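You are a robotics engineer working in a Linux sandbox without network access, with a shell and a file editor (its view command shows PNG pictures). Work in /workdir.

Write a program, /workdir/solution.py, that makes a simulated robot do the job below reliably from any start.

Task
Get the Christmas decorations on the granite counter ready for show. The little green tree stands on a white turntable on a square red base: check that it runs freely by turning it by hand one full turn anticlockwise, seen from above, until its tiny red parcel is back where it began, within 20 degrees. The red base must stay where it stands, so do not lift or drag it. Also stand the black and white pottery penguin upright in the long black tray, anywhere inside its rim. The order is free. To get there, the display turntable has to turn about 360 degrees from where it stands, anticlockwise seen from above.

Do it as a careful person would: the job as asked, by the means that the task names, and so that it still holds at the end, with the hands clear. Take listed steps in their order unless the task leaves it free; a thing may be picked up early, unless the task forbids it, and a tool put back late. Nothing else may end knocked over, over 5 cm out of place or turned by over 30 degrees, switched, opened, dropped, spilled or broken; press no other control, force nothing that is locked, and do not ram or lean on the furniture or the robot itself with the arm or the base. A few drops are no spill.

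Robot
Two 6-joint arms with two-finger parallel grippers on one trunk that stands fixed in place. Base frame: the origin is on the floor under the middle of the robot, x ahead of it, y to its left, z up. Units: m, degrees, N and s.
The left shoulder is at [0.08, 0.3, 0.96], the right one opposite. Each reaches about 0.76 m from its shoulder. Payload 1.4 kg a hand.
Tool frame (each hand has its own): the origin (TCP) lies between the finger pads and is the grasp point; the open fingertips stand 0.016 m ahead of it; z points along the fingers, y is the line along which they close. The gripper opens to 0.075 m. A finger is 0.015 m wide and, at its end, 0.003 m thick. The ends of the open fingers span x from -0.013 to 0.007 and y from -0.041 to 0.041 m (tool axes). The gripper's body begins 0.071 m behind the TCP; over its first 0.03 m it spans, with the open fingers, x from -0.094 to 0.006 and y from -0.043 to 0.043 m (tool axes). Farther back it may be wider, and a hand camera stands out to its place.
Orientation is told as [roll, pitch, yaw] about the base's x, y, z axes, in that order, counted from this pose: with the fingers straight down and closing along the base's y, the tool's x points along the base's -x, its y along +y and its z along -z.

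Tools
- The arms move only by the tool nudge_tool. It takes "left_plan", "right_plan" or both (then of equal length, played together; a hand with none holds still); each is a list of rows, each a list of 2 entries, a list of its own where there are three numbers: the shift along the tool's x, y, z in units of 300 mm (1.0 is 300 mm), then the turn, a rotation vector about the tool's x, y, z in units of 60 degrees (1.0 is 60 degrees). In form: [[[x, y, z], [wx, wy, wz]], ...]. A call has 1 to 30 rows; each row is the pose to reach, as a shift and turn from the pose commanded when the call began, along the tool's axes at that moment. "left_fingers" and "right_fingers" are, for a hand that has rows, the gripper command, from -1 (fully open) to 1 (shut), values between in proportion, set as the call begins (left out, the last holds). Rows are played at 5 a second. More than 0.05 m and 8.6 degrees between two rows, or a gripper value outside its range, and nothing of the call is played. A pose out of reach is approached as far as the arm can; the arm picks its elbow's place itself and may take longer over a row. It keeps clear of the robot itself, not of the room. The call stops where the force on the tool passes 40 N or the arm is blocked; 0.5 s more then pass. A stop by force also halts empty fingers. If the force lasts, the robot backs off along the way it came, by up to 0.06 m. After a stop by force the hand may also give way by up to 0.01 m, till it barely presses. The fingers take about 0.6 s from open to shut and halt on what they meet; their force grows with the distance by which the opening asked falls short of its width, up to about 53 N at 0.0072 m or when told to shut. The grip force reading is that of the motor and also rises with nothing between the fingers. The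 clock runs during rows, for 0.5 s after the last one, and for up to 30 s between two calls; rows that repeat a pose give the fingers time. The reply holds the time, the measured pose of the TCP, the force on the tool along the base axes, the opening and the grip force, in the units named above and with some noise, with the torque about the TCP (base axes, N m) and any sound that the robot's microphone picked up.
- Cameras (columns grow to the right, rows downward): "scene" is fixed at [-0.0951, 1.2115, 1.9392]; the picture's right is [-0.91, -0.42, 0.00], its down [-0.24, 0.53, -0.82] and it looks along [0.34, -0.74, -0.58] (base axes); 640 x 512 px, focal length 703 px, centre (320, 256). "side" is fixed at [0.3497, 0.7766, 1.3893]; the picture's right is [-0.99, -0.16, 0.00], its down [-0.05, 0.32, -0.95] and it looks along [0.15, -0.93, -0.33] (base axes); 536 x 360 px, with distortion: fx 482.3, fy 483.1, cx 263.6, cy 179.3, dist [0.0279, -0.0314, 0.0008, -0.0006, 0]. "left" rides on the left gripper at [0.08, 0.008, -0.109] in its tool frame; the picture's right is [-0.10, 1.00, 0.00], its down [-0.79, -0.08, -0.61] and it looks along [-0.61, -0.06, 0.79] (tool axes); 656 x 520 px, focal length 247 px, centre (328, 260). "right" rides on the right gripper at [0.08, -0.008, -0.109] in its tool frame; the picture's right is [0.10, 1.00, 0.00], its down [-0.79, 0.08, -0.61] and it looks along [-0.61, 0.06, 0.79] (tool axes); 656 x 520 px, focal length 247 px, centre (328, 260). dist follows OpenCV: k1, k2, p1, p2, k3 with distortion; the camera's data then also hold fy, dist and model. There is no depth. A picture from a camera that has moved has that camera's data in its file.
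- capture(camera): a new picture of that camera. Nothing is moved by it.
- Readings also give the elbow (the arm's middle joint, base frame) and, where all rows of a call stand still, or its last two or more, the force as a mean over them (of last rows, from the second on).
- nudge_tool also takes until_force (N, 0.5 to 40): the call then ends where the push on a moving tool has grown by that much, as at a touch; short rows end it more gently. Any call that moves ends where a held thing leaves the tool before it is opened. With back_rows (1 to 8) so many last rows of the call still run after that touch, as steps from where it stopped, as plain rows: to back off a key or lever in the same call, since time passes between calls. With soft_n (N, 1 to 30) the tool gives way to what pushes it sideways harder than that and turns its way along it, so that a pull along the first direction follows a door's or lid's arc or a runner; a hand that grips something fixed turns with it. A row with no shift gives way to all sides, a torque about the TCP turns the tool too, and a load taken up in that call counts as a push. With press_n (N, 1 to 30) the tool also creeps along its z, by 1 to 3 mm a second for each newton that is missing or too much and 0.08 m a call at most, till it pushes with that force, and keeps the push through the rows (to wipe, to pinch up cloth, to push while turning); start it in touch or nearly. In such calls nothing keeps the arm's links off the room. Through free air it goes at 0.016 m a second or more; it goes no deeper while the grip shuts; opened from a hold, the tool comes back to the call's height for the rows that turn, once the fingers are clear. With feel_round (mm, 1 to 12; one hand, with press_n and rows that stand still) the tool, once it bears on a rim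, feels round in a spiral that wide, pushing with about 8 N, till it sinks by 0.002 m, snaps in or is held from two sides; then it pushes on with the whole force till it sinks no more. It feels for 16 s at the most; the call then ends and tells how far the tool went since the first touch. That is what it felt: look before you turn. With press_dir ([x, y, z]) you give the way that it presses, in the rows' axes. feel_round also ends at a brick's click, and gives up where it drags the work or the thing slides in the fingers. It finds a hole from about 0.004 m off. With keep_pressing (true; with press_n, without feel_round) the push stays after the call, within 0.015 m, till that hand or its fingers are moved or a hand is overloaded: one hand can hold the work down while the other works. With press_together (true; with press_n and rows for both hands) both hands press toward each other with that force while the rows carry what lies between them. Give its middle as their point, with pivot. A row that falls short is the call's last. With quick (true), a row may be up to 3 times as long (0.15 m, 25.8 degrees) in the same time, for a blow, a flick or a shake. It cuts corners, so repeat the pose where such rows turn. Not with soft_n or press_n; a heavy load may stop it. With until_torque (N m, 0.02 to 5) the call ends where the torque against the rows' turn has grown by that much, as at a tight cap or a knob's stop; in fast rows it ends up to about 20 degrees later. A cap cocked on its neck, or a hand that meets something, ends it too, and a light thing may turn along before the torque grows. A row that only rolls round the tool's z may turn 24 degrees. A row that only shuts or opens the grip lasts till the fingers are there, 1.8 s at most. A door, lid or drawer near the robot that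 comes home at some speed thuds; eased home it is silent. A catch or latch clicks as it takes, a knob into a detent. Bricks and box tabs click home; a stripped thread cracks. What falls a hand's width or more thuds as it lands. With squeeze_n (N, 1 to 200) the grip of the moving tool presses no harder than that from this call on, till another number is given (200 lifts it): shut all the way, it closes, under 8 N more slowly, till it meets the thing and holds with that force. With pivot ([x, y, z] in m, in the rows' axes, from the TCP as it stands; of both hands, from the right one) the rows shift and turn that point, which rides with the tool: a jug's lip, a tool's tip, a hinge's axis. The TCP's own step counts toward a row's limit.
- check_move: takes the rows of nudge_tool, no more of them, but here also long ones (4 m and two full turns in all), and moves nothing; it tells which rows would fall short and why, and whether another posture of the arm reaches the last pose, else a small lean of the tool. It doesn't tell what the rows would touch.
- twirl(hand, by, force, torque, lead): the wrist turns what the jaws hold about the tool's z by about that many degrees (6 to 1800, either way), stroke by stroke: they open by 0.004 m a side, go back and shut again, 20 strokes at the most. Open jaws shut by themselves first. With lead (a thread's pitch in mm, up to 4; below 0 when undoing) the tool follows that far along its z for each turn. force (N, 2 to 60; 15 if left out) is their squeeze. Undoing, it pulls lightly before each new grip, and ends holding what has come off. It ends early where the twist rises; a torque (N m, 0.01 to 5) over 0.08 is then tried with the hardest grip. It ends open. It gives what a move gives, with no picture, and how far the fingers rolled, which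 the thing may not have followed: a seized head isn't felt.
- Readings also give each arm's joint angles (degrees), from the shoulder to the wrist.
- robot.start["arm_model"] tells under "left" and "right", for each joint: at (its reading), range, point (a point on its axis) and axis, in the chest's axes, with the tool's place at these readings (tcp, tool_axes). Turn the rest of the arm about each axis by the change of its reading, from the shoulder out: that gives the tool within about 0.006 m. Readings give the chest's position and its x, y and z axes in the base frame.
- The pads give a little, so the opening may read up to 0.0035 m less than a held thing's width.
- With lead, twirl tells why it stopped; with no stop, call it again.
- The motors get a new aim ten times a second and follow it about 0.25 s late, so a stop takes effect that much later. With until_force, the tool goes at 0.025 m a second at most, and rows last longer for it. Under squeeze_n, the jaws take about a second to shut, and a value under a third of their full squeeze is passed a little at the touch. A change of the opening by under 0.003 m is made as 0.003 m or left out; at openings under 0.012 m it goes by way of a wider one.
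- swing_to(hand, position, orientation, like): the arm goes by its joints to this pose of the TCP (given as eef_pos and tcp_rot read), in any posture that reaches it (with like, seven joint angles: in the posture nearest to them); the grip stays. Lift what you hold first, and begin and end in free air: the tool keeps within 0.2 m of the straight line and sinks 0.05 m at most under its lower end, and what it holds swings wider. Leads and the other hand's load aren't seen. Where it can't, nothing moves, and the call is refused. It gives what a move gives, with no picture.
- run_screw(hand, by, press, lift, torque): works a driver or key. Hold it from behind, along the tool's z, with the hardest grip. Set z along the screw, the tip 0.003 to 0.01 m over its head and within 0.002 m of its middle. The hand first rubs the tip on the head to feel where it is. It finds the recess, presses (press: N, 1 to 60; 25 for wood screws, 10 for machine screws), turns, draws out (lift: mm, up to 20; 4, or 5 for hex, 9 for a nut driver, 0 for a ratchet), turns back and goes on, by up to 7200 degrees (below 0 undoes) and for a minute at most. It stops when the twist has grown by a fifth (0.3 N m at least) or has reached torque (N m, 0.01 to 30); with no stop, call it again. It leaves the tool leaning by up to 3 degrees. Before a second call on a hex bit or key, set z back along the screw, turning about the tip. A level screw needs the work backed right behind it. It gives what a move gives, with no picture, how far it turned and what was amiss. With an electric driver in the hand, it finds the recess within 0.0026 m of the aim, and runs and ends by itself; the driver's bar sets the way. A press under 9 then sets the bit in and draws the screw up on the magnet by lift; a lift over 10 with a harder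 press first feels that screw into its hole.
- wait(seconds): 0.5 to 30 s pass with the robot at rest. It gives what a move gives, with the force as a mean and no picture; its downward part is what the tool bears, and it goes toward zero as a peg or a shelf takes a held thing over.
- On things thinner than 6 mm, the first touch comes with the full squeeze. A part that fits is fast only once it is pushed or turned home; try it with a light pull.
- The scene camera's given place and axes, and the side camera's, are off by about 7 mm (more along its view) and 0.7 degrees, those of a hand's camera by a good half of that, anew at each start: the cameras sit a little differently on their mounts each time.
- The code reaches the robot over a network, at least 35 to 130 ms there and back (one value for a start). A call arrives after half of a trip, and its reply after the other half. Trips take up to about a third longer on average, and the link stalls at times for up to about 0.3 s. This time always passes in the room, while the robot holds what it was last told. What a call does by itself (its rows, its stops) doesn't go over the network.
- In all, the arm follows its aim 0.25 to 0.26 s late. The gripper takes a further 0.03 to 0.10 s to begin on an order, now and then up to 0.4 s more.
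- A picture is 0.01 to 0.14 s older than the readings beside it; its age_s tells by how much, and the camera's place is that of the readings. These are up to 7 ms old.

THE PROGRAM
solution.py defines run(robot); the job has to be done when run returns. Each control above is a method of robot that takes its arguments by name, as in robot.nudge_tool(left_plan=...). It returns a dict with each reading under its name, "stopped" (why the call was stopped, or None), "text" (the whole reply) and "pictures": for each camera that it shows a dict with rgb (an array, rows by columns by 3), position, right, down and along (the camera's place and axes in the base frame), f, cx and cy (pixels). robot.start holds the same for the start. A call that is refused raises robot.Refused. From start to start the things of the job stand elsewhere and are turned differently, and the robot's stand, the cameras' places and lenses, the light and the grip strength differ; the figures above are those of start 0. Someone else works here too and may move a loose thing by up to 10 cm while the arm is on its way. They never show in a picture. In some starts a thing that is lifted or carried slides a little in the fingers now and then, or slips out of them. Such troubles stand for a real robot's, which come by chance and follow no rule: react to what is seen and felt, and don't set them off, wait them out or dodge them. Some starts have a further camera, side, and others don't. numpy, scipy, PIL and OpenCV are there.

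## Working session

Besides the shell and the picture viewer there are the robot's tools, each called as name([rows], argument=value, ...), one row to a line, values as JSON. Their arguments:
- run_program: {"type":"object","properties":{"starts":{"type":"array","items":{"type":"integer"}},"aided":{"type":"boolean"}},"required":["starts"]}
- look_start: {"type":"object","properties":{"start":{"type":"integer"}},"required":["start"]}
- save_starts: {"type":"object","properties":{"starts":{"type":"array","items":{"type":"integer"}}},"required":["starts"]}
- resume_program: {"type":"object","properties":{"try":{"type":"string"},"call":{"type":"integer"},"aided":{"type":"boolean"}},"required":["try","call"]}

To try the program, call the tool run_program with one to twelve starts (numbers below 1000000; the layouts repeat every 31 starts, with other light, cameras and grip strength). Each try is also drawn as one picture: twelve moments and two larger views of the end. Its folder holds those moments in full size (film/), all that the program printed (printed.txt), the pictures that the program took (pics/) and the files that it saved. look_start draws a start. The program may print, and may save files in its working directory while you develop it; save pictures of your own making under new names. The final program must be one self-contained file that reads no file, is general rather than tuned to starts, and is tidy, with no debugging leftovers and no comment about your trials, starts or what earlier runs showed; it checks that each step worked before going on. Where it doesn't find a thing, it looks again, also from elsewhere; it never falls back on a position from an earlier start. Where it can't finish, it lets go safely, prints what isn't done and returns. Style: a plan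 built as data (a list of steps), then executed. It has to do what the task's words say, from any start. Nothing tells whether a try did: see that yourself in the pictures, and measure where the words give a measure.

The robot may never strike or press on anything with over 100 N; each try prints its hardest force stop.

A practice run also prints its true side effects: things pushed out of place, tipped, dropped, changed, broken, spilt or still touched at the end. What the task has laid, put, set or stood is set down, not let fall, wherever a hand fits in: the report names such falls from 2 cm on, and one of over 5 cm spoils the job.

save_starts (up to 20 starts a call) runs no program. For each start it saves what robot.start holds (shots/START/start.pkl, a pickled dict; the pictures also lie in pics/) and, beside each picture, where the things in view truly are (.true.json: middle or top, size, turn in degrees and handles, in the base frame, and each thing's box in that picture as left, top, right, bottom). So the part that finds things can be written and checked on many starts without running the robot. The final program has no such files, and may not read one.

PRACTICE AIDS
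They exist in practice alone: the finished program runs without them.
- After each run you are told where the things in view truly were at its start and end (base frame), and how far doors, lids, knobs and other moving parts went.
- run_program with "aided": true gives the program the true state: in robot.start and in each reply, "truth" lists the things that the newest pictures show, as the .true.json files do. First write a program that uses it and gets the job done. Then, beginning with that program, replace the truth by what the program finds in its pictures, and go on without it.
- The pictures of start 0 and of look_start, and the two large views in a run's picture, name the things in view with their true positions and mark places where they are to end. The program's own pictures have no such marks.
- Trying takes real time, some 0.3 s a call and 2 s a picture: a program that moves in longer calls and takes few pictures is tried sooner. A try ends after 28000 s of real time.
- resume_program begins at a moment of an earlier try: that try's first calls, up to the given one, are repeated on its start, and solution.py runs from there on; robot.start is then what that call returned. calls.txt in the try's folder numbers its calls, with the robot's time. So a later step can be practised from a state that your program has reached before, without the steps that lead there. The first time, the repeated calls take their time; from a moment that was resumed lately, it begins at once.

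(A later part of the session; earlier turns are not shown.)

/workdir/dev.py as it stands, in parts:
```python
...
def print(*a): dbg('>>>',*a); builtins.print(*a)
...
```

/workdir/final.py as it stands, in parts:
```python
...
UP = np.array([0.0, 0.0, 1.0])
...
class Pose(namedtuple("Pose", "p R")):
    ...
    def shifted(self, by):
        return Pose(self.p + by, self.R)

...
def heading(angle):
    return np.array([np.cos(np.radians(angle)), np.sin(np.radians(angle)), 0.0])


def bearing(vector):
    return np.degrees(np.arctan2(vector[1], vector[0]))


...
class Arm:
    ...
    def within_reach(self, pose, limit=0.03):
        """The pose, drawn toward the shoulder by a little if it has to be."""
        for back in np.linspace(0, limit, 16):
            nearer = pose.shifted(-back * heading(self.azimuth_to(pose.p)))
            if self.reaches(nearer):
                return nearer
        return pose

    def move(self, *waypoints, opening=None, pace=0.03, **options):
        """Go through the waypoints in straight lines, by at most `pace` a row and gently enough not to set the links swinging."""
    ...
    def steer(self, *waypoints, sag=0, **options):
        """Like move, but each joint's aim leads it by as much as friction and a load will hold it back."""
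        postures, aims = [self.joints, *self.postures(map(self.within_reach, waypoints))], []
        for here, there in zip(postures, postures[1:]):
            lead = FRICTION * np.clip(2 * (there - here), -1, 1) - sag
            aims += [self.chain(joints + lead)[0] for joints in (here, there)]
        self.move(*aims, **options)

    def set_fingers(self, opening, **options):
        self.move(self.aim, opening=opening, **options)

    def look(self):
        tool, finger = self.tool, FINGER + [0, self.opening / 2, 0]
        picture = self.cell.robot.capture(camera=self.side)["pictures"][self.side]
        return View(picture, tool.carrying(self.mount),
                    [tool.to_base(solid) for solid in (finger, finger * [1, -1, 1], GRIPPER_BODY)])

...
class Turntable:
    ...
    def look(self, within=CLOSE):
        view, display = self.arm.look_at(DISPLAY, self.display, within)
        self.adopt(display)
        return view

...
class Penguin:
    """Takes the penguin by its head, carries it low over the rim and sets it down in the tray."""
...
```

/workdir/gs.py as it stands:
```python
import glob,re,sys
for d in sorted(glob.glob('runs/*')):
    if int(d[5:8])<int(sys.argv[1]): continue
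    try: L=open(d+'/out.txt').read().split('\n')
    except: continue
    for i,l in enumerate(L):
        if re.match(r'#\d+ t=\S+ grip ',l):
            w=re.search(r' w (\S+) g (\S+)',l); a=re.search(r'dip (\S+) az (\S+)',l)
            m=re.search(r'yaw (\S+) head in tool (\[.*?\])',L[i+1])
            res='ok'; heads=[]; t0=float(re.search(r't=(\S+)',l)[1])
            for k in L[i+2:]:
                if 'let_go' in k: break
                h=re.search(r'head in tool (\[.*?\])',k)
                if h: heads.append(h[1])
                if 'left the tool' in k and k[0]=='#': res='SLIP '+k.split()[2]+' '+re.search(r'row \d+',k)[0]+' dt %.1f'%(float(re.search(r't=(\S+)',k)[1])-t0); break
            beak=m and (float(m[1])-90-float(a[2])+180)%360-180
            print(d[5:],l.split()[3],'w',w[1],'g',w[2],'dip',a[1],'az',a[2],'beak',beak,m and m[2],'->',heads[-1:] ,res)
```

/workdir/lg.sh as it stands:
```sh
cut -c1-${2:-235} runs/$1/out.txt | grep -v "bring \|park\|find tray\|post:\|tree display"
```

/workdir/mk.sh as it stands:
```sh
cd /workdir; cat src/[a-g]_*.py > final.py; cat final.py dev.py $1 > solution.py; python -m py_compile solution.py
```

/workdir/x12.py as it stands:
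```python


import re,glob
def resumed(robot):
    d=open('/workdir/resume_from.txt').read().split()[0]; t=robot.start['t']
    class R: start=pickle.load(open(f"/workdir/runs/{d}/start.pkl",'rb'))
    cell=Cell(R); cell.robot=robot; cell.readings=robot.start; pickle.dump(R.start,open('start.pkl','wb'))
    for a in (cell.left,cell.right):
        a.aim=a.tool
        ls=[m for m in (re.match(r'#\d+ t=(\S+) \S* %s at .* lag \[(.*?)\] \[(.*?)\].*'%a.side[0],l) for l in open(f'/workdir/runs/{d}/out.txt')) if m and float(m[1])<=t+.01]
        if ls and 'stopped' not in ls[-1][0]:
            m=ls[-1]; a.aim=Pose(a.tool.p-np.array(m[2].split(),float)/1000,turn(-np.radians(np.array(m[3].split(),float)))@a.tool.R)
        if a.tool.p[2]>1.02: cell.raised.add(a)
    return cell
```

run_program(starts=[7,10,30,67,69,75,219,227,228,234], aided=true)

```text
start 7: the program ran to its end; ended at 177 s after 53 calls; force stops 0; side effects: penguin figurine tipped; picture: runs/048_start7/film.png
truly, at the start (base frame, m): display turntable middle [0.6, 0.079, 1.014], turned to 0.0 degrees (shut 0.0, open 360.0); pottery penguin middle [0.727, -0.164, 0.994], turned -98.0 degrees; black tray top [0.6, -0.235, 0.938], turned -90.0 degrees; long black tray middle [0.6, -0.235, 0.945], turned -90.0 degrees; tall cookie tin middle [0.65, 0.325, 1.048], turned -90.0 degrees; turning tree display middle [0.6, 0.08, 0.959], turned -90.0 degrees; left stocking holder middle [0.295, -0.64, 0.893], turned -90.0 degrees; stocking loop middle [0.26, -0.641, 0.844], turned -91.0 degrees; cookie tin lid middle [0.65, 0.325, 1.155], turned -90.0 degrees; large pine cone middle [0.445, -0.685, 1.011], turned -90.0 degrees; near cupboard left door middle [0.543, 0.298, 0.509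], turned to 0.0 degrees (shut 0.0, open 88.0); near cupboard right door middle [0.543, -0.22, 0.509], turned to 0.0 degrees (shut 0.0, open 88.0)
truly, at the end (base frame, m): display turntable middle [0.6, 0.079, 1.014], turned to 0.0 degrees (shut 0.0, open 360.0); pottery penguin middle [0.866, -0.125, 0.963], turned -94.0 degrees; black tray top [0.6, -0.235, 0.938], turned -90.0 degrees; long black tray middle [0.6, -0.235, 0.945], turned -90.0 degrees; turning display switch middle [0.595, 0.143, 0.958], slid to 0.0 (shut 0.0, open 0.01); tall cookie tin middle [0.65, 0.325, 1.048], turned -90.0 degrees; turning tree display middle [0.6, 0.08, 0.959], turned -90.0 degrees; cookie tin lid middle [0.65, 0.325, 1.155], turned -90.0 degrees; left stocking holder middle [0.295, -0.64, 0.893], turned -90.0 degrees
truly, parts that move: display turntable turns from 0 (shut) to 360 (open) degrees: 0 at the start, 0 to 0 on the way, 0 at the end; near cupboard left door turns from 0 (shut) to 88 (open) degrees: 0 at the start, 0 to 0 on the way, 0 at the end; near cupboard right door turns from 0 (shut) to 88 (open) degrees: 0 at the start, 0 to 0 on the way, 0 at the end; turning display switch slides from 0 (shut) to 10 (open) mm: 0 at the start, 0 to 0 on the way, 0 at the end
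Approach: the penguin is no longer where it stood.
Lift: the right arm fell short (stopped in row 13 (right hand): the held thing left the tool; the commanded pose is now the measured one).
Approach: the penguin is no longer where it stood.
Not done: stand the penguin in the tray.

start 10: the program ran to its end; ended at 94 s after 33 calls; force stops 0; side effects: none; picture: runs/048_start10/film.png
truly, at the start (base frame, m): display turntable middle [0.55, 0.268, 1.014], turned to 0.0 degrees (shut 0.0, open 360.0); pottery penguin middle [0.686, -0.007, 0.994], turned 142.0 degrees; black tray top [0.545, -0.06, 0.938], turned -94.0 degrees; left stocking holder middle [0.245, -0.49, 0.893], turned -90.0 degrees; turning display switch middle [0.545, 0.332, 0.958], slid to 0.0 (shut 0.0, open 0.01); turning tree display middle [0.55, 0.269, 0.959], turned -90.0 degrees; long black tray middle [0.545, -0.06, 0.945], turned -94.0 degrees; tall cookie tin middle [0.6, 0.514, 1.048], turned -90.0 degrees; left christmas stocking middle [0.212, -0.488, 0.558], its own corners [[0.249, -0.392, 0.457], [0.196, -0.53, 0.342], [0.167, -0.602, 0.735], [0.212, -0.488, 0.821]], 20% lying open; near cupboard left door middle [0.493, 0.448, 0.509], turned to 0.0 degrees (shut 0.0, open 88.0)
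truly, at the end (base frame, m): display turntable middle [0.55, 0.268, 1.014], turned to 0.0 degrees (shut 0.0, open 360.0); pottery penguin middle [0.558, 0.042, 0.998], turned 142.0 degrees; black tray top [0.545, -0.06, 0.938], turned -94.0 degrees; turning tree display middle [0.55, 0.269, 0.959], turned -90.0 degrees; turning display switch middle [0.545, 0.332, 0.958], slid to 0.0 (shut 0.0, open 0.01); long black tray middle [0.545, -0.06, 0.945], turned -94.0 degrees; left stocking holder middle [0.245, -0.49, 0.893], turned -90.0 degrees; tall cookie tin middle [0.6, 0.514, 1.048], turned -90.0 degrees; cookie tin lid middle [0.6, 0.514, 1.155], turned -90.0 degrees
truly, parts that move: display turntable turns from 0 (shut) to 360 (open) degrees: 0 at the start, 0 to 0 on the way, 0 at the end; turning display switch slides from 0 (shut) to 10 (open) mm: 0 at the start, 0 to 0 on the way, 0 at the end; near cupboard left door turns from 0 (shut) to 88 (open) degrees: 0 at the start, 0 to 0 on the way, 0 at the end
The penguin stands in the tray, 4 mm from its middle line.

start 30: the program ran to its end; ended at 121 s after 42 calls; force stops 0; side effects: none; picture: runs/048_start30/film.png
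truly, at the start (base frame, m): display turntable middle [0.55, 0.232, 1.014], turned to 0.0 degrees (shut 0.0, open 360.0); pottery penguin middle [0.67, -0.129, 0.994], turned 80.0 degrees; black tray top [0.55, -0.082, 0.938], turned -90.0 degrees; left stocking holder middle [0.245, -0.49, 0.893], turned -90.0 degrees; turning display switch middle [0.545, 0.296, 0.958], slid to 0.0 (shut 0.0, open 0.01); turning tree display middle [0.55, 0.233, 0.959], turned -90.0 degrees; stocking loop middle [0.21, -0.491, 0.844], turned -91.0 degrees; long black tray middle [0.55, -0.082, 0.945], turned -90.0 degrees; tall cookie tin middle [0.6, 0.478, 1.048], turned -90.0 degrees; left christmas stocking middle [0.212, -0.488, 0.558], its own corners [[0.249, -0.392, 0.457], [0.196, -0.53, 0.342], [0.167, -0.602, 0.735], [0.212, -0.488, 0.821]], 20% lying open; cookie tin lid middle [0.6, 0.478, 1.155], turned -90.0 degrees; near cupboard left door middle [0.493, 0.448, 0.509], turned to 0.0 degrees (shut 0.0, open 88.0)
truly, at the end (base frame, m): display turntable middle [0.55, 0.232, 1.014], turned to 0.0 degrees (shut 0.0, open 360.0); pottery penguin middle [0.556, -0.189, 0.998], turned 95.0 degrees; black tray top [0.55, -0.082, 0.938], turned -90.0 degrees; turning display switch middle [0.545, 0.296, 0.958], slid to 0.0 (shut 0.0, open 0.01); turning tree display middle [0.55, 0.233, 0.959], turned -90.0 degrees; long black tray middle [0.55, -0.082, 0.945], turned -90.0 degrees; left stocking holder middle [0.245, -0.49, 0.893], turned -90.0 degrees; stocking loop middle [0.21, -0.491, 0.844], turned -91.0 degrees; tall cookie tin middle [0.6, 0.478, 1.048], turned -90.0 degrees; cookie tin lid middle [0.6, 0.478, 1.155], turned -90.0 degrees; near cupboard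 left door middle [0.493, 0.448, 0.509], turned to 0.0 degrees (shut 0.0, open 88.0)
truly, parts that move: display turntable turns from 0 (shut) to 360 (open) degrees: 0 at the start, 0 to 0 on the way, 0 at the end; turning display switch slides from 0 (shut) to 10 (open) mm: 0 at the start, 0 to 0 on the way, 0 at the end; near cupboard left door turns from 0 (shut) to 88 (open) degrees: 0 at the start, 0 to 0 on the way, 0 at the end
Approach: the penguin is no longer where it stood.
The penguin stands in the tray, 2 mm from its middle line.

start 67: the program ran to its end; ended at 210 s after 67 calls; force stops 0; side effects: penguin figurine tipped; penguin figurine was dropped, not set down; pottery penguin was let fall 6 cm into its place; picture: runs/048_start67/film.png
truly, at the start (base frame, m): display turntable middle [0.55, 0.257, 1.014], turned to 0.0 degrees (shut 0.0, open 360.0); pottery penguin middle [0.683, -0.006, 0.994], turned -171.0 degrees; black tray top [0.55, -0.057, 0.938], turned -90.0 degrees; left stocking holder middle [0.245, -0.49, 0.893], turned -90.0 degrees; turning display switch middle [0.545, 0.321, 0.958], slid to 0.0 (shut 0.0, open 0.01); turning tree display middle [0.55, 0.258, 0.959], turned -90.0 degrees; stocking loop middle [0.21, -0.491, 0.844], turned -91.0 degrees; long black tray middle [0.55, -0.057, 0.945], turned -90.0 degrees; tall cookie tin middle [0.6, 0.503, 1.048], turned -90.0 degrees; left christmas stocking middle [0.212, -0.488, 0.558], its own corners [[0.249, -0.392, 0.457], [0.196, -0.53, 0.342], [0.167, -0.602, 0.735], [0.212, -0.488, 0.821]], 20% lying open; near cupboard left door middle [0.493, 0.448, 0.509], turned to 0.0 degrees (shut 0.0, open 88.0)
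truly, at the end (base frame, m): display turntable middle [0.55, 0.257, 1.014], turned to 0.0 degrees (shut 0.0, open 360.0); pottery penguin middle [0.549, -0.073, 0.967], turned 155.0 degrees; black tray top [0.548, -0.057, 0.938], turned -90.0 degrees; turning tree display middle [0.55, 0.258, 0.959], turned -90.0 degrees; turning display switch middle [0.545, 0.321, 0.958], slid to 0.0 (shut 0.0, open 0.01); long black tray middle [0.548, -0.057, 0.945], turned -90.0 degrees; left stocking holder middle [0.245, -0.49, 0.893], turned -90.0 degrees; stocking loop middle [0.21, -0.491, 0.844], turned -91.0 degrees; tall cookie tin middle [0.6, 0.503, 1.048], turned -90.0 degrees; cookie tin lid middle [0.6, 0.503, 1.155], turned -90.0 degrees
truly, parts that move: display turntable turns from 0 (shut) to 360 (open) degrees: 0 at the start, 0 to 0 on the way, 0 at the end; turning display switch slides from 0 (shut) to 10 (open) mm: 0 at the start, 0 to 0 on the way, 0 at the end; near cupboard left door turns from 0 (shut) to 88 (open) degrees: 0 at the start, 0 to 0 on the way, 0 at the end
Lift: the left arm fell short (stopped in row 14 (left hand): the held thing left the tool; the commanded pose is now the measured one).
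Carry: the penguin is not in the fingers.
Carry: the left arm fell short (stopped in row 20 (left hand): the held thing left the tool; the commanded pose is now the measured one).
Survey: can't find the penguin and the tray.
Not done: stand the penguin in the tray.

start 69: the program ran to its end; ended at 90 s after 32 calls; force stops 0; side effects: none; picture: runs/048_start69/film.png
truly, at the start (base frame, m): display turntable middle [0.6, 0.079, 1.014], turned to 0.0 degrees (shut 0.0, open 360.0); pottery penguin middle [0.727, -0.164, 0.994], turned -98.0 degrees; black tray top [0.6, -0.235, 0.938], turned -90.0 degrees; long black tray middle [0.6, -0.235, 0.945], turned -90.0 degrees; turning display switch middle [0.595, 0.143, 0.958], slid to 0.0 (shut 0.0, open 0.01); tall cookie tin middle [0.65, 0.325, 1.048], turned -90.0 degrees; turning tree display middle [0.6, 0.08, 0.959], turned -90.0 degrees; cookie tin lid middle [0.65, 0.325, 1.155], turned -90.0 degrees; near cupboard left door middle [0.543, 0.298, 0.509], turned to 0.0 degrees (shut 0.0, open 88.0); near cupboard right door middle [0.543, -0.22, 0.509], turned to 0.0 degrees (shut 0.0, open 88.0)
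truly, at the end (base frame, m): display turntable middle [0.6, 0.079, 1.014], turned to 0.0 degrees (shut 0.0, open 360.0); pottery penguin middle [0.603, -0.12, 0.998], turned -102.0 degrees; black tray top [0.6, -0.235, 0.938], turned -90.0 degrees; turning display switch middle [0.595, 0.143, 0.958], slid to 0.0 (shut 0.0, open 0.01); tall cookie tin middle [0.65, 0.325, 1.048], turned -90.0 degrees; long black tray middle [0.6, -0.235, 0.945], turned -90.0 degrees; turning tree display middle [0.6, 0.08, 0.959], turned -90.0 degrees; cookie tin lid middle [0.65, 0.325, 1.155], turned -90.0 degrees; near cupboard left door middle [0.543, 0.298, 0.509], turned to 0.0 degrees (shut 0.0, open 88.0)
truly, parts that move: display turntable turns from 0 (shut) to 360 (open) degrees: 0 at the start, 0 to 0 on the way, 0 at the end; turning display switch slides from 0 (shut) to 10 (open) mm: 0 at the start, 0 to 0 on the way, 0 at the end; near cupboard left door turns from 0 (shut) to 88 (open) degrees: 0 at the start, 0 to 0 on the way, 0 at the end; near cupboard right door turns from 0 (shut) to 88 (open) degrees: 0 at the start, 0 to 0 on the way, 0 at the end
The penguin stands in the tray, 5 mm from its middle line.

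start 75: the program ran to its end; ended at 93 s after 32 calls; force stops 0; side effects: none; picture: runs/048_start75/film.png
truly, at the start (base frame, m): display turntable middle [0.6, 0.289, 1.014], turned to 0.0 degrees (shut 0.0, open 360.0); pottery penguin middle [0.721, 0.054, 0.994], turned -89.0 degrees; black tray top [0.588, -0.1, 0.938], turned 89.0 degrees; turning tree display middle [0.6, 0.29, 0.959], turned -90.0 degrees; long black tray middle [0.588, -0.1, 0.945], turned 89.0 degrees; tall cookie tin middle [0.65, 0.535, 1.048], turned -90.0 degrees; left christmas stocking middle [0.262, -0.538, 0.558], its own corners [[0.299, -0.442, 0.457], [0.246, -0.58, 0.342], [0.217, -0.652, 0.735], [0.262, -0.538, 0.821]], 20% lying open; near cupboard left door middle [0.543, 0.398, 0.509], turned to 0.0 degrees (shut 0.0, open 88.0); near cupboard right door middle [0.543, -0.12, 0.509], turned to 0.0 degrees (shut 0.0, open 88.0); cookie tin lid middle [0.65, 0.535, 1.155], turned -90.0 degrees
truly, at the end (base frame, m): display turntable middle [0.6, 0.289, 1.014], turned to 0.0 degrees (shut 0.0, open 360.0); pottery penguin middle [0.582, 0.01, 0.998], turned -89.0 degrees; black tray top [0.588, -0.1, 0.938], turned 89.0 degrees; turning tree display middle [0.6, 0.29, 0.959], turned -90.0 degrees; long black tray middle [0.588, -0.1, 0.945], turned 89.0 degrees; tall cookie tin middle [0.65, 0.535, 1.048], turned -90.0 degrees
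truly, parts that move: display turntable turns from 0 (shut) to 360 (open) degrees: 0 at the start, 0 to 0 on the way, 0 at the end; near cupboard left door turns from 0 (shut) to 88 (open) degrees: 0 at the start, 0 to 0 on the way, 0 at the end; near cupboard right door turns from 0 (shut) to 88 (open) degrees: 0 at the start, 0 to 0 on the way, 0 at the end
The penguin stands in the tray, 8 mm from its middle line.

start 219: the program ran to its end; ended at 135 s after 43 calls; force stops 0; side effects: none; picture: runs/048_start219/film.png
truly, at the start (base frame, m): display turntable middle [0.55, 0.202, 1.014], turned to 0.0 degrees (shut 0.0, open 360.0); pottery penguin middle [0.675, -0.042, 0.994], turned -90.0 degrees; black tray top [0.55, -0.112, 0.938], turned -90.0 degrees; turning display switch middle [0.545, 0.266, 0.958], slid to 0.0 (shut 0.0, open 0.01); turning tree display middle [0.55, 0.203, 0.959], turned -90.0 degrees; long black tray middle [0.55, -0.112, 0.945], turned -90.0 degrees; tall cookie tin middle [0.6, 0.448, 1.048], turned -90.0 degrees; left christmas stocking middle [0.212, -0.538, 0.558], its own corners [[0.249, -0.442, 0.457], [0.196, -0.58, 0.342], [0.167, -0.652, 0.735], [0.212, -0.538, 0.821]], 20% lying open; cookie tin lid middle [0.6, 0.448, 1.155], turned -90.0 degrees; near cupboard left door middle [0.493, 0.398, 0.509], turned to 0.0 degrees (shut 0.0, open 88.0)
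truly, at the end (base frame, m): display turntable middle [0.55, 0.202, 1.014], turned to 0.0 degrees (shut 0.0, open 360.0); pottery penguin middle [0.555, -0.006, 0.998], turned -83.0 degrees; black tray top [0.55, -0.112, 0.938], turned -90.0 degrees; turning display switch middle [0.545, 0.266, 0.958], slid to 0.0 (shut 0.0, open 0.01); turning tree display middle [0.55, 0.203, 0.959], turned -90.0 degrees; long black tray middle [0.55, -0.112, 0.945], turned -90.0 degrees; tall cookie tin middle [0.6, 0.448, 1.048], turned -90.0 degrees; cookie tin lid middle [0.6, 0.448, 1.155], turned -90.0 degrees
truly, parts that move: display turntable turns from 0 (shut) to 360 (open) degrees: 0 at the start, 0 to 0 on the way, 0 at the end; turning display switch slides from 0 (shut) to 10 (open) mm: 0 at the start, 0 to 0 on the way, 0 at the end; near cupboard left door turns from 0 (shut) to 88 (open) degrees: 0 at the start, 0 to 0 on the way, 0 at the end
Approach: the penguin is no longer where it stood.
The penguin stands in the tray, 2 mm from its middle line.

start 227: the program ran to its end; ended at 220 s after 72 calls; force stops 0; side effects: none; picture: runs/048_start227/film.png
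truly, at the start (base frame, m): display turntable middle [0.55, 0.268, 1.014], turned to 0.0 degrees (shut 0.0, open 360.0); pottery penguin middle [0.686, -0.007, 0.994], turned 142.0 degrees; black tray top [0.545, -0.06, 0.938], turned -94.0 degrees; left stocking holder middle [0.245, -0.49, 0.893], turned -90.0 degrees; turning tree display middle [0.55, 0.269, 0.959], turned -90.0 degrees; stocking loop middle [0.21, -0.491, 0.844], turned -91.0 degrees; long black tray middle [0.545, -0.06, 0.945], turned -94.0 degrees; tall cookie tin middle [0.6, 0.514, 1.048], turned -90.0 degrees; left christmas stocking middle [0.212, -0.488, 0.558], its own corners [[0.249, -0.392, 0.457], [0.196, -0.53, 0.342], [0.167, -0.602, 0.735], [0.212, -0.488, 0.821]], 20% lying open; near cupboard left door middle [0.493, 0.448, 0.509], turned to 0.0 degrees (shut 0.0, open 88.0)
truly, at the end (base frame, m): display turntable middle [0.55, 0.268, 1.014], turned to 0.0 degrees (shut 0.0, open 360.0); pottery penguin middle [0.554, 0.054, 0.998], turned 141.0 degrees; black tray top [0.544, -0.06, 0.938], turned -93.0 degrees; turning tree display middle [0.55, 0.269, 0.959], turned -90.0 degrees; long black tray middle [0.544, -0.06, 0.945], turned -93.0 degrees; left stocking holder middle [0.245, -0.49, 0.893], turned -90.0 degrees; stocking loop middle [0.21, -0.491, 0.844], turned -91.0 degrees; tall cookie tin middle [0.6, 0.514, 1.048], turned -90.0 degrees; cookie tin lid middle [0.6, 0.514, 1.155], turned -90.0 degrees
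truly, parts that move: display turntable turns from 0 (shut) to 360 (open) degrees: 0 at the start, 0 to 0 on the way, 0 at the end; near cupboard left door turns from 0 (shut) to 88 (open) degrees: 0 at the start, 0 to 0 on the way, 0 at the end
Carry: the left arm fell short (stopped in row 14 (left hand): the held thing left the tool; the commanded pose is now the measured one).
Approach: the penguin is no longer where it stood.
The penguin stands in the tray, 3 mm from its middle line.

start 228: the program ran to its end; ended at 209 s after 73 calls; force stops 0; side effects: none; picture: runs/048_start228/film.png
truly, at the start (base frame, m): display turntable middle [0.55, 0.069, 1.014], turned to 0.0 degrees (shut 0.0, open 360.0); pottery penguin middle [0.673, -0.154, 0.994], turned -163.0 degrees; black tray top [0.55, -0.245, 0.938], turned -90.0 degrees; long black tray middle [0.55, -0.245, 0.945], turned -90.0 degrees; turning display switch middle [0.545, 0.133, 0.958], slid to 0.0 (shut 0.0, open 0.01); tall cookie tin middle [0.6, 0.315, 1.048], turned -90.0 degrees; turning tree display middle [0.55, 0.07, 0.959], turned -90.0 degrees; cookie tin lid middle [0.6, 0.315, 1.155], turned -90.0 degrees; near cupboard right door middle [0.493, -0.27, 0.509], turned to 0.0 degrees (shut 0.0, open 88.0); near cupboard left door middle [0.493, 0.248, 0.509], turned to 0.0 degrees (shut 0.0, open 88.0)
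truly, at the end (base frame, m): display turntable middle [0.55, 0.069, 1.014], turned to 0.0 degrees (shut 0.0, open 360.0); pottery penguin middle [0.55, -0.153, 0.998], turned -133.0 degrees; black tray top [0.55, -0.245, 0.938], turned -90.0 degrees; long black tray middle [0.55, -0.245, 0.945], turned -90.0 degrees; turning display switch middle [0.545, 0.133, 0.958], slid to 0.0 (shut 0.0, open 0.01); tall cookie tin middle [0.6, 0.315, 1.048], turned -90.0 degrees; turning tree display middle [0.55, 0.07, 0.959], turned -90.0 degrees; cookie tin lid middle [0.6, 0.315, 1.155], turned -90.0 degrees; near cupboard left door middle [0.493, 0.248, 0.509], turned to 0.0 degrees (shut 0.0, open 88.0)
truly, parts that move: display turntable turns from 0 (shut) to 360 (open) degrees: 0 at the start, 0 to 0 on the way, 0 at the end; turning display switch slides from 0 (shut) to 10 (open) mm: 0 at the start, 0 to 0 on the way, 0 at the end; near cupboard right door turns from 0 (shut) to 88 (open) degrees: 0 at the start, 0 to 0 on the way, 0 at the end; near cupboard left door turns from 0 (shut) to 88 (open) degrees: 0 at the start, 0 to 0 on the way, 0 at the end
Grip: the right arm fell short (stopped in row 5 (right hand): the held thing left the tool; the commanded pose is now the measured one).
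Lift: the right arm fell short (stopped in row 11 (right hand): the held thing left the tool; the commanded pose is now the measured one).
The penguin stands in the tray, 1 mm from its middle line.

start 234: the program ran to its end; ended at 82 s after 30 calls; force stops 0; side effects: none; picture: runs/048_start234/film.png
truly, at the start (base frame, m): display turntable middle [0.55, 0.177, 1.014], turned to 0.0 degrees (shut 0.0, open 360.0); pottery penguin middle [0.648, -0.118, 0.994], turned -120.0 degrees; black tray top [0.55, -0.137, 0.938], turned -90.0 degrees; turning display switch middle [0.545, 0.241, 0.958], slid to 0.0 (shut 0.0, open 0.01); turning tree display middle [0.55, 0.178, 0.959], turned -90.0 degrees; long black tray middle [0.55, -0.137, 0.945], turned -90.0 degrees; large pine cone middle [0.395, -0.585, 1.011], turned -90.0 degrees; tall cookie tin middle [0.6, 0.423, 1.048], turned -90.0 degrees; left christmas stocking middle [0.212, -0.538, 0.558], its own corners [[0.249, -0.442, 0.457], [0.196, -0.58, 0.342], [0.167, -0.652, 0.735], [0.212, -0.538, 0.821]], 20% lying open; cookie tin lid middle [0.6, 0.423, 1.155], turned -90.0 degrees; near cupboard left door middle [0.493, 0.398, 0.509], turned to 0.0 degrees (shut 0.0, open 88.0)
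truly, at the end (base frame, m): display turntable middle [0.55, 0.177, 1.014], turned to 0.0 degrees (shut 0.0, open 360.0); pottery penguin middle [0.547, -0.13, 0.998], turned -121.0 degrees; black tray top [0.55, -0.137, 0.938], turned -90.0 degrees; turning display switch middle [0.545, 0.241, 0.958], slid to 0.0 (shut 0.0, open 0.01); long black tray middle [0.55, -0.137, 0.945], turned -90.0 degrees; turning tree display middle [0.55, 0.178, 0.959], turned -90.0 degrees; tall cookie tin middle [0.6, 0.423, 1.048], turned -90.0 degrees; large pine cone middle [0.395, -0.585, 1.011], turned -90.0 degrees; cookie tin lid middle [0.6, 0.423, 1.155], turned -90.0 degrees; near cupboard left door middle [0.493, 0.398, 0.509], turned to 0.0 degrees (shut 0.0, open 88.0)
truly, parts that move: display turntable turns from 0 (shut) to 360 (open) degrees: 0 at the start, 0 to 0 on the way, 0 at the end; turning display switch slides from 0 (shut) to 10 (open) mm: 0 at the start, 0 to 0 on the way, 0 at the end; near cupboard left door turns from 0 (shut) to 88 (open) degrees: 0 at the start, 0 to 0 on the way, 0 at the end
The penguin stands in the tray, 3 mm from its middle line.
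```

```bash
cd /workdir; python gs.py 48; for s in 7 67; do echo == $s; sh lg.sh 048_start$s 215 | grep -A3 " grip \| lift\| carry\|withdraw" | grep -v "^--\|GRASP" | head -40; done
```

```text
048_start10 l w 0.0536 g 13.8 dip 18 az -41 beak 98.0 [-2.4 -6.3  5.4] -> ['[-0.1 -6.2 11.8]'] ok
048_start219 l w 0.0415 g 13.1 dip 14 az -7 beak -166.0 [-1.2 -0.1  1.5] -> ['[3.6 0.3 6.4]'] ok
048_start227 l w 0.0411 g 13.1 dip 20 az -41 beak 94.0 [-0.2  0.3 19.6] -> ['[ 0.3  0.5 19.4]'] SLIP carry/bring_foot row 14 dt 8.1
048_start227 l w 0.0474 g 13.1 dip 18 az -17 beak -80.0 [-18.3  -0.1  -2.3] -> ['[-20.9   0.4   4.8]'] ok
048_start228 r w 0.0403 g 11.4 dip 23 az -0 beak None None -> ['[-2.5  0.  -8.8]'] ok
048_start228 r w 0.0412 g 14.7 dip 23 az -0 beak 138.0 [-4.2  0.1 -1.3] -> [] SLIP lift/bring_foot row 11 dt 3.2
048_start228 r w 0.0414 g 12.4 dip 23 az -0 beak 138.0 [-4.5  0.3 -0.6] -> ['[-4.   0.3 -0.7]'] ok
048_start234 r w 0.045 g 10.7 dip 25 az 6 beak 144.0 [-7.8  0.1  0.2] -> [] ok
048_start30 r w 0.0446 g 13.7 dip 24 az 1 beak 5.0 [-6.2 -0.  -2.3] -> ['[-3.8 -0.5 -0.3]'] ok
048_start67 l w 0.0459 g 16.6 dip 22 az -37 beak 136.0 [-13.1  -0.2   1.9] -> [] SLIP lift/bring_foot row 14 dt 4.2
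048_start67 l w 0.0415 g 14.8 dip 18 az -36 beak 131.0 [3.3 0.3 3. ] -> ['[3.4 0.1 2.8]'] SLIP carry/bring_foot row 20 dt 8.7
048_start69 r w 0.0461 g 14.7 dip 19 az -17 beak -172.0 [-11.5  -0.    5.3] -> ['[-11.4   0.1   5.8]'] ok
048_start7 r w 0.0413 g 13.9 dip 14 az 12 beak None None -> [] SLIP lift/bring_foot row 13 dt 3.6
048_start75 l w 0.0415 g 13.3 dip 11 az -0 beak -178.0 [-3.4 -0.3  2.5] -> ['[1.8 0.1 6. ]'] ok
== 7
#10 t=44.0 withdraw/let_go r at [ 0.6181 -0.1257  1.1217] dip 20 az -18 lag [ 2.9 -0.  -7.3] [-0.6  1.   0.1] F [6.9, 3.0, 2.7] w 0.0749 g 0.1 el 52.2 
    find penguin: [ 0.7584 -0.0928  0.9347] tilt 2 q 0.96 l 0.68 yaw -90 head in tool [-180.6   -2.8  356.7] | true [0.737, -0.101, 0.994] -89.0 0
    find penguin: [ 0.7519 -0.096   0.9374] tilt 2 q 0.94 l 0.99 yaw -90 head in tool [-117.1   57.2  318.7] | true [0.737, -0.101, 0.994] -89.0 0
#25 t=93.8 grip r at [ 0.74   -0.1017  1.0352] dip 14 az 12 lag [ 2.   0.3 -8.5] [-0.1  0.5 -0.2] F [5.1, 1.4, 0.3] w 0.0413 g 13.9 el 44.2 
    follow penguin: NONE | true [0.737, -0.101, 0.995] -89.0 0
#27 t=97.4 lift/bring_foot r at [ 0.7383 -0.1014  1.0877] dip 12 az 13 lag [-1.7 -1.1 -5.9] [-0.3  1.2 -0.2] F [1.1, 0.2, 0.7] w 0.0355 g 0.2 el 31.3 stopped in row 13 (right hand): the held thing left the tool; the
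>>> Lift: the right arm fell short (stopped in row 13 (right hand): the held thing left the tool; the commanded pose is now the measured one).
#28 t=99.4 withdraw/let_go r at [ 0.7383 -0.1016  1.0875] dip 12 az 13 lag [ 0.  -0.2 -0.2] [0. 0. 0.] F [0.0, -0.3, 0.7] w 0.0746 g 0.2 el 31.3 
#29 t=103.9 withdraw/let_go r at [ 0.6805 -0.1136  1.1405] dip 12 az 12 lag [ 3.3  0.2 -9.5] [-0.5  1.1 -0. ] F [7.2, 1.2, 2.5] w 0.0746 g 0.1 el 52.6 
    find penguin: NONE | true [0.866, -0.125, 0.963] -94.0 99
    find penguin: NONE | true [0.866, -0.125, 0.963] -94.0 99
    find penguin: NONE | true [0.866, -0.125, 0.963] -94.0 99
#52 t=172.3 withdraw/let_go l at [0.4197 0.2333 1.1413] dip 24 az 23 lag [ 3.4 -1.3 -3.4] [ 0.2  0.6 -0.3] F [1.4, -1.0, -0.4] w 0.066 g 0.1 el 100.0 
>>> Not done: stand the penguin in the tray.
== 67
#16 t=55.4 grip l at [ 0.6824 -0.0059  1.0197] dip 22 az -37 lag [0.2 1.6 4.8] [-0.1 -0.5 -0.1] F [-1.3, -0.1, 0.8] w 0.0459 g 16.6 el 35.6 
    follow penguin: [ 0.6832 -0.0109  0.9306] tilt 3 q 0.80 l 0.40 yaw -171 head in tool [-13.1  -0.2   1.9] | true [0.683, -0.006, 0.995] -171.0 0
#18 t=59.6 lift/bring_foot l at [ 0.675  -0.002   1.0913] dip 16 az -36 lag [ 0.5  1.  -5.4] [0.1 0.5 0.1] F [7.0, -2.4, 1.2] w 0.0387 g 0.1 el 31.4 stopped in row 14 (left hand): the held thing left the tool; the c
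>>> Lift: the left arm fell short (stopped in row 14 (left hand): the held thing left the tool; the commanded pose is now the measured one).
#19 t=61.9 withdraw/carry/bring_foot l at [ 0.6787 -0.0039  1.0798] dip 17 az -36 lag [1.  0.9 4.2] [-0.4 -0.5  0.1] F [-0.5, 0.0, 0.3] w 0.036 g 0.0 el 29.7 
>>> Carry: the penguin is not in the fingers.
#20 t=63.9 withdraw/let_go l at [ 0.6786 -0.0038  1.0805] dip 17 az -36 lag [0.9 1.  4.9] [-0.3 -0.3  0.2] F [-0.2, 0.2, 1.8] w 0.075 g 0.1 el 27.9 
#21 t=68.2 withdraw/let_go l at [0.6302 0.0317 1.1348] dip 17 az -36 lag [ 1.8 -1.7 -7.9] [0.1 0.9 0.3] F [6.4, -3.1, 3.4] w 0.075 g 0.1 el 49.5 
    find penguin: [ 0.6893 -0.0094  0.9285] tilt 1 q 0.91 l 0.83 yaw -151 head in tool [-136.7   94.9  330.6] | true [0.677, -0.012, 0.994] -176.0 0
    find penguin: [ 0.6854 -0.0105  0.9173] tilt 4 q 0.95 l 0.89 yaw -170 head in tool [-92.4  37.2 311. ] | true [0.677, -0.012, 0.994] -176.0 0
#44 t=146.4 grip l at [ 0.6806 -0.014   1.0358] dip 18 az -36 lag [ 1.9  1.7 -2.8] [0.  0.2 0.2] F [7.2, -3.1, 1.3] w 0.0415 g 14.8 el 42.3 
    follow penguin: [ 0.6772 -0.0167  0.9311] tilt 3 q 0.77 l 0.65 yaw -175 head in tool [3.3 0.3 3. ] | true [0.678, -0.012, 0.995] -176.0 0
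#46 t=150.0 lift/bring_foot l at [ 0.6769 -0.0105  1.0701] dip 18 az -36 lag [ -1.9   2.5 -23.7] [1.4 3.5 0.3] F [-4.5, 1.4, -3.7] w 0.0415 g 15.2 el 30.7 
    follow penguin: [ 0.6736 -0.0134  0.9653] tilt 3 q 0.79 l 0.66 yaw -175 head in tool [3.4 0.1 2.8] | true [0.673, -0.01, 1.028] -176.0 1
#48 t=155.1 carry/bring_foot l at [0.5523 0.051  1.0955] dip 13 az -37 lag [ 2.2 -2.  -5.8] [-0.   0.9 -0.1] F [-1.4, -0.4, -1.1] w 0.036 g 0.0 el 95.6 stopped in row 20 (left hand): the held thing left the tool; th
>>> Carry: the left arm fell short (stopped in row 20 (left hand): the held thing left the tool; the commanded pose is now the measured one).
#49 t=157.1 withdraw/let_go l at [0.552  0.0503 1.0954] dip 13 az -37 lag [-0.3 -0.7 -0.1] [0. 0. 0.] F [0.1, -0.6, -0.3] w 0.075 g 0.0 el 95.6 
#50 t=160.8 withdraw/let_go l at [0.5016 0.0847 1.1506] dip 14 az -37 lag [ 2.6 -3.2 -0.2] [-0.2 -0.1  0.2] F [2.7, -3.1, 1.0] w 0.075 g 0.0 el 97.4 
    find penguin: NONE | true [0.549, -0.073, 0.967] 155.0 99
    find penguin: NONE | true [0.549, -0.073, 0.967] 155.0 99
    find penguin: NONE | true [0.549, -0.073, 0.967] 155.0 99
```

```bash
cd /workdir; sed -n '24,28p' runs/048_start7/calls.txt | cut -c1-150; sed -n '44,49p' runs/048_start67/calls.txt | cut -c1-150
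cat > x13.py <<'E'
def _run(robot):
    cell=resumed(robot); arm=list(cell.raised)[0]; w=open('/workdir/resume_from.txt').read().split(); sq=float(w[1]); stroke=float(w[2])
    tool=arm.tool
    arm.set_fingers(arm.opening-stroke,squeeze_n=sq)
    az=bearing(tool.R[:,2])
    try:
        if w[3]=='lift':
            arm.steer(arm.within_reach(tool.shifted(0.034*UP)),sag=Penguin.SAG,pace=0.01); tool=arm.tool
        arm.steer(tool.shifted(-(tool.p[0]-float(w[4]))/np.cos(np.radians(az))*heading(az)),sag=Penguin.SAG,pace=0.022)
    except Trouble as t: print(t)
    robot.wait(seconds=3); arm.move(arm.aim.shifted(0.05*UP-0.05*heading(az))); arm.look(); T=_TRUTH.get('pottery penguin'); print(arm.opening,T['centre'],T['tilt'])
E
cat x12.py x13.py > xx.py; sh mk.sh xx.py; echo "048_start7 12 0.002 lift 0.6" > resume_from.txt
```

```text
24 89.2 s capture
25 93.8 s nudge_tool
26 93.9 s capture
27 97.4 s nudge_tool
28 99.4 s nudge_tool
44 146.4 s nudge_tool
45 146.5 s capture
46 150.0 s nudge_tool
47 150.1 s capture
48 155.1 s nudge_tool
49 157.1 s nudge_tool
```

resume_program(try="048_start7", call=26, aided=true)

```text
start 7: the program ran to its end; ended at 105 s after 5 calls; force stops 0; side effects: penguin figurine tipped; pottery penguin was let fall 4 cm into its place; picture: runs/049_start7/film.png
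truly, at the start (base frame, m): display turntable middle [0.6, 0.079, 1.014], turned to 0.0 degrees (shut 0.0, open 360.0); pottery penguin middle [0.727, -0.164, 0.994], turned -98.0 degrees; black tray top [0.6, -0.235, 0.938], turned -90.0 degrees; long black tray middle [0.6, -0.235, 0.945], turned -90.0 degrees; tall cookie tin middle [0.65, 0.325, 1.048], turned -90.0 degrees; turning tree display middle [0.6, 0.08, 0.959], turned -90.0 degrees; left stocking holder middle [0.295, -0.64, 0.893], turned -90.0 degrees; stocking loop middle [0.26, -0.641, 0.844], turned -91.0 degrees; cookie tin lid middle [0.65, 0.325, 1.155], turned -90.0 degrees; large pine cone middle [0.445, -0.685, 1.011], turned -90.0 degrees; near cupboard left door middle [0.543, 0.298, 0.509], turned to 0.0 degrees (shut 0.0, open 88.0); near cupboard right door middle [0.543, -0.22, 0.509], turned to 0.0 degrees (shut 0.0, open 88.0)
truly, at the end (base frame, m): display turntable middle [0.6, 0.079, 1.014], turned to 0.0 degrees (shut 0.0, open 360.0); pottery penguin middle [0.872, -0.052, 0.963], turned -47.0 degrees; black tray top [0.6, -0.235, 0.938], turned -90.0 degrees; long black tray middle [0.6, -0.235, 0.945], turned -90.0 degrees; turning tree display middle [0.6, 0.08, 0.959], turned -90.0 degrees; ceramic cottage middle [0.8, 0.047, 1.354], turned -90.0 degrees; tall cookie tin middle [0.65, 0.325, 1.048], turned -90.0 degrees; cookie tin lid middle [0.65, 0.325, 1.155], turned -90.0 degrees; near cupboard left door middle [0.543, 0.298, 0.509], turned to 0.0 degrees (shut 0.0, open 88.0); candle snuffer middle [0.9, 0.232, 0.956], turned -90.0 degrees
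truly, parts that move: display turntable turns from 0 (shut) to 360 (open) degrees: 0 at the start, 0 to 0 on the way, 0 at the end; near cupboard left door turns from 0 (shut) to 88 (open) degrees: 0 at the start, 0 to 0 on the way, 0 at the end; near cupboard right door turns from 0 (shut) to 88 (open) degrees: 0 at the start, 0 to 0 on the way, 0 at the end
the right arm fell short (stopped in row 13 (right hand): the held thing left the tool; the commanded pose is now the measured one)
0.0401 [0.872, -0.052, 0.963] 99
```

```bash
cd /workdir; echo "048_start7 55 0.008 lift 0.6" > resume_from.txt
```

```text
(no output)
```

resume_program(try="048_start7", call=26, aided=true)

```text
start 7: the program ran to its end; ended at 105 s after 5 calls; force stops 0; side effects: none; picture: runs/050_start7/film.png
truly, at the start (base frame, m): display turntable middle [0.6, 0.079, 1.014], turned to 0.0 degrees (shut 0.0, open 360.0); pottery penguin middle [0.727, -0.164, 0.994], turned -98.0 degrees; black tray top [0.6, -0.235, 0.938], turned -90.0 degrees; long black tray middle [0.6, -0.235, 0.945], turned -90.0 degrees; tall cookie tin middle [0.65, 0.325, 1.048], turned -90.0 degrees; turning tree display middle [0.6, 0.08, 0.959], turned -90.0 degrees; left stocking holder middle [0.295, -0.64, 0.893], turned -90.0 degrees; stocking loop middle [0.26, -0.641, 0.844], turned -91.0 degrees; cookie tin lid middle [0.65, 0.325, 1.155], turned -90.0 degrees; large pine cone middle [0.445, -0.685, 1.011], turned -90.0 degrees; near cupboard left door middle [0.543, 0.298, 0.509], turned to 0.0 degrees (shut 0.0, open 88.0); near cupboard right door middle [0.543, -0.22, 0.509], turned to 0.0 degrees (shut 0.0, open 88.0)
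truly, at the end (base frame, m): display turntable middle [0.6, 0.079, 1.014], turned to 0.0 degrees (shut 0.0, open 360.0); pottery penguin middle [0.742, -0.1, 0.994], turned -89.0 degrees; black tray top [0.6, -0.235, 0.938], turned -90.0 degrees; long black tray middle [0.6, -0.235, 0.945], turned -90.0 degrees; turning tree display middle [0.6, 0.08, 0.959], turned -90.0 degrees; ceramic cottage middle [0.8, 0.047, 1.354], turned -90.0 degrees; tall cookie tin middle [0.65, 0.325, 1.048], turned -90.0 degrees; cookie tin lid middle [0.65, 0.325, 1.155], turned -90.0 degrees; near cupboard left door middle [0.543, 0.298, 0.509], turned to 0.0 degrees (shut 0.0, open 88.0); candle snuffer middle [0.9, 0.232, 0.956], turned -90.0 degrees
truly, parts that move: display turntable turns from 0 (shut) to 360 (open) degrees: 0 at the start, 0 to 0 on the way, 0 at the end; near cupboard left door turns from 0 (shut) to 88 (open) degrees: 0 at the start, 0 to 0 on the way, 0 at the end; near cupboard right door turns from 0 (shut) to 88 (open) degrees: 0 at the start, 0 to 0 on the way, 0 at the end
the right arm fell short (stopped in row 12 (right hand): the held thing left the tool; the commanded pose is now the measured one)
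0.0343 [0.742, -0.1, 0.994] 0
```

```bash
cd /workdir; ls runs/049_start7/film runs/049_start7/pics | head -40; cat runs/049_start7/out.txt | cut -c1-220;  cat runs/050_start7/out.txt | cut -c1-220
```

```text
runs/049_start7/film:
00_0s.png
01_6s.png
02_18s.png
03_37s.png
04_44s.png
05_51s.png
06_66s.png
07_76s.png
08_81s.png
09_96s.png
10_103s.png
11_105s.png

runs/049_start7/pics:
037_right.json
037_right.png
044_right.json
044_right.png
#1 t=95.8  r at [ 0.7398 -0.1018  1.035 ] dip 14 az 12 lag [ 2.   0.3 -8.6] [-0.1  0.5 -0.1] F [4.2, 1.6, 0.1] w 0.0413 g 14.5 el 44.2 
#2 t=99.0  r at [ 0.7422 -0.1016  1.0909] dip 10 az 12 lag [-0.2 -0.7 -3.2] [-0.1  0.4  0. ] F [3.3, 1.4, 1.3] w 0.0401 g 0.0 el 30.2 stopped in row 13 (right hand): the held thing left the tool; the commanded pose is no
>>> the right arm fell short (stopped in row 13 (right hand): the held thing left the tool; the commanded pose is now the measured one)
#4 t=105.0  r at [ 0.6964 -0.114   1.1275] dip 12 az 12 lag [  3.   -1.7 -13.4] [-0.5  1.6  0. ] F [8.3, 1.6, 2.6] w 0.0401 g 0.0 el 49.0 
>>> 0.0401 [0.872, -0.052, 0.963] 99
#1 t=95.9  r at [ 0.7399 -0.1016  1.035 ] dip 14 az 12 lag [ 1.9  0.3 -8.6] [-0.1  0.5 -0.1] F [4.0, 1.9, -0.6] w 0.0408 g 52.3 el 44.2 
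#2 t=99.2  r at [ 0.7416 -0.1016  1.0984] dip 10 az 12 lag [-1.  -0.9  4.3] [ 0.1 -0.2  0. ] F [1.1, 1.4, 0.8] w 0.0343 g 0.0 el 29.4 stopped in row 12 (right hand): the held thing left the tool; the commanded pose is no
>>> the right arm fell short (stopped in row 12 (right hand): the held thing left the tool; the commanded pose is now the measured one)
#4 t=105.2  r at [ 0.6962 -0.114   1.138 ] dip 11 az 12 lag [  3.4  -1.7 -10.4] [-0.3  1.   0. ] F [7.0, 1.3, 1.6] w 0.0343 g 0.0 el 48.2 
>>> 0.0343 [0.742, -0.1, 0.994] 0
```

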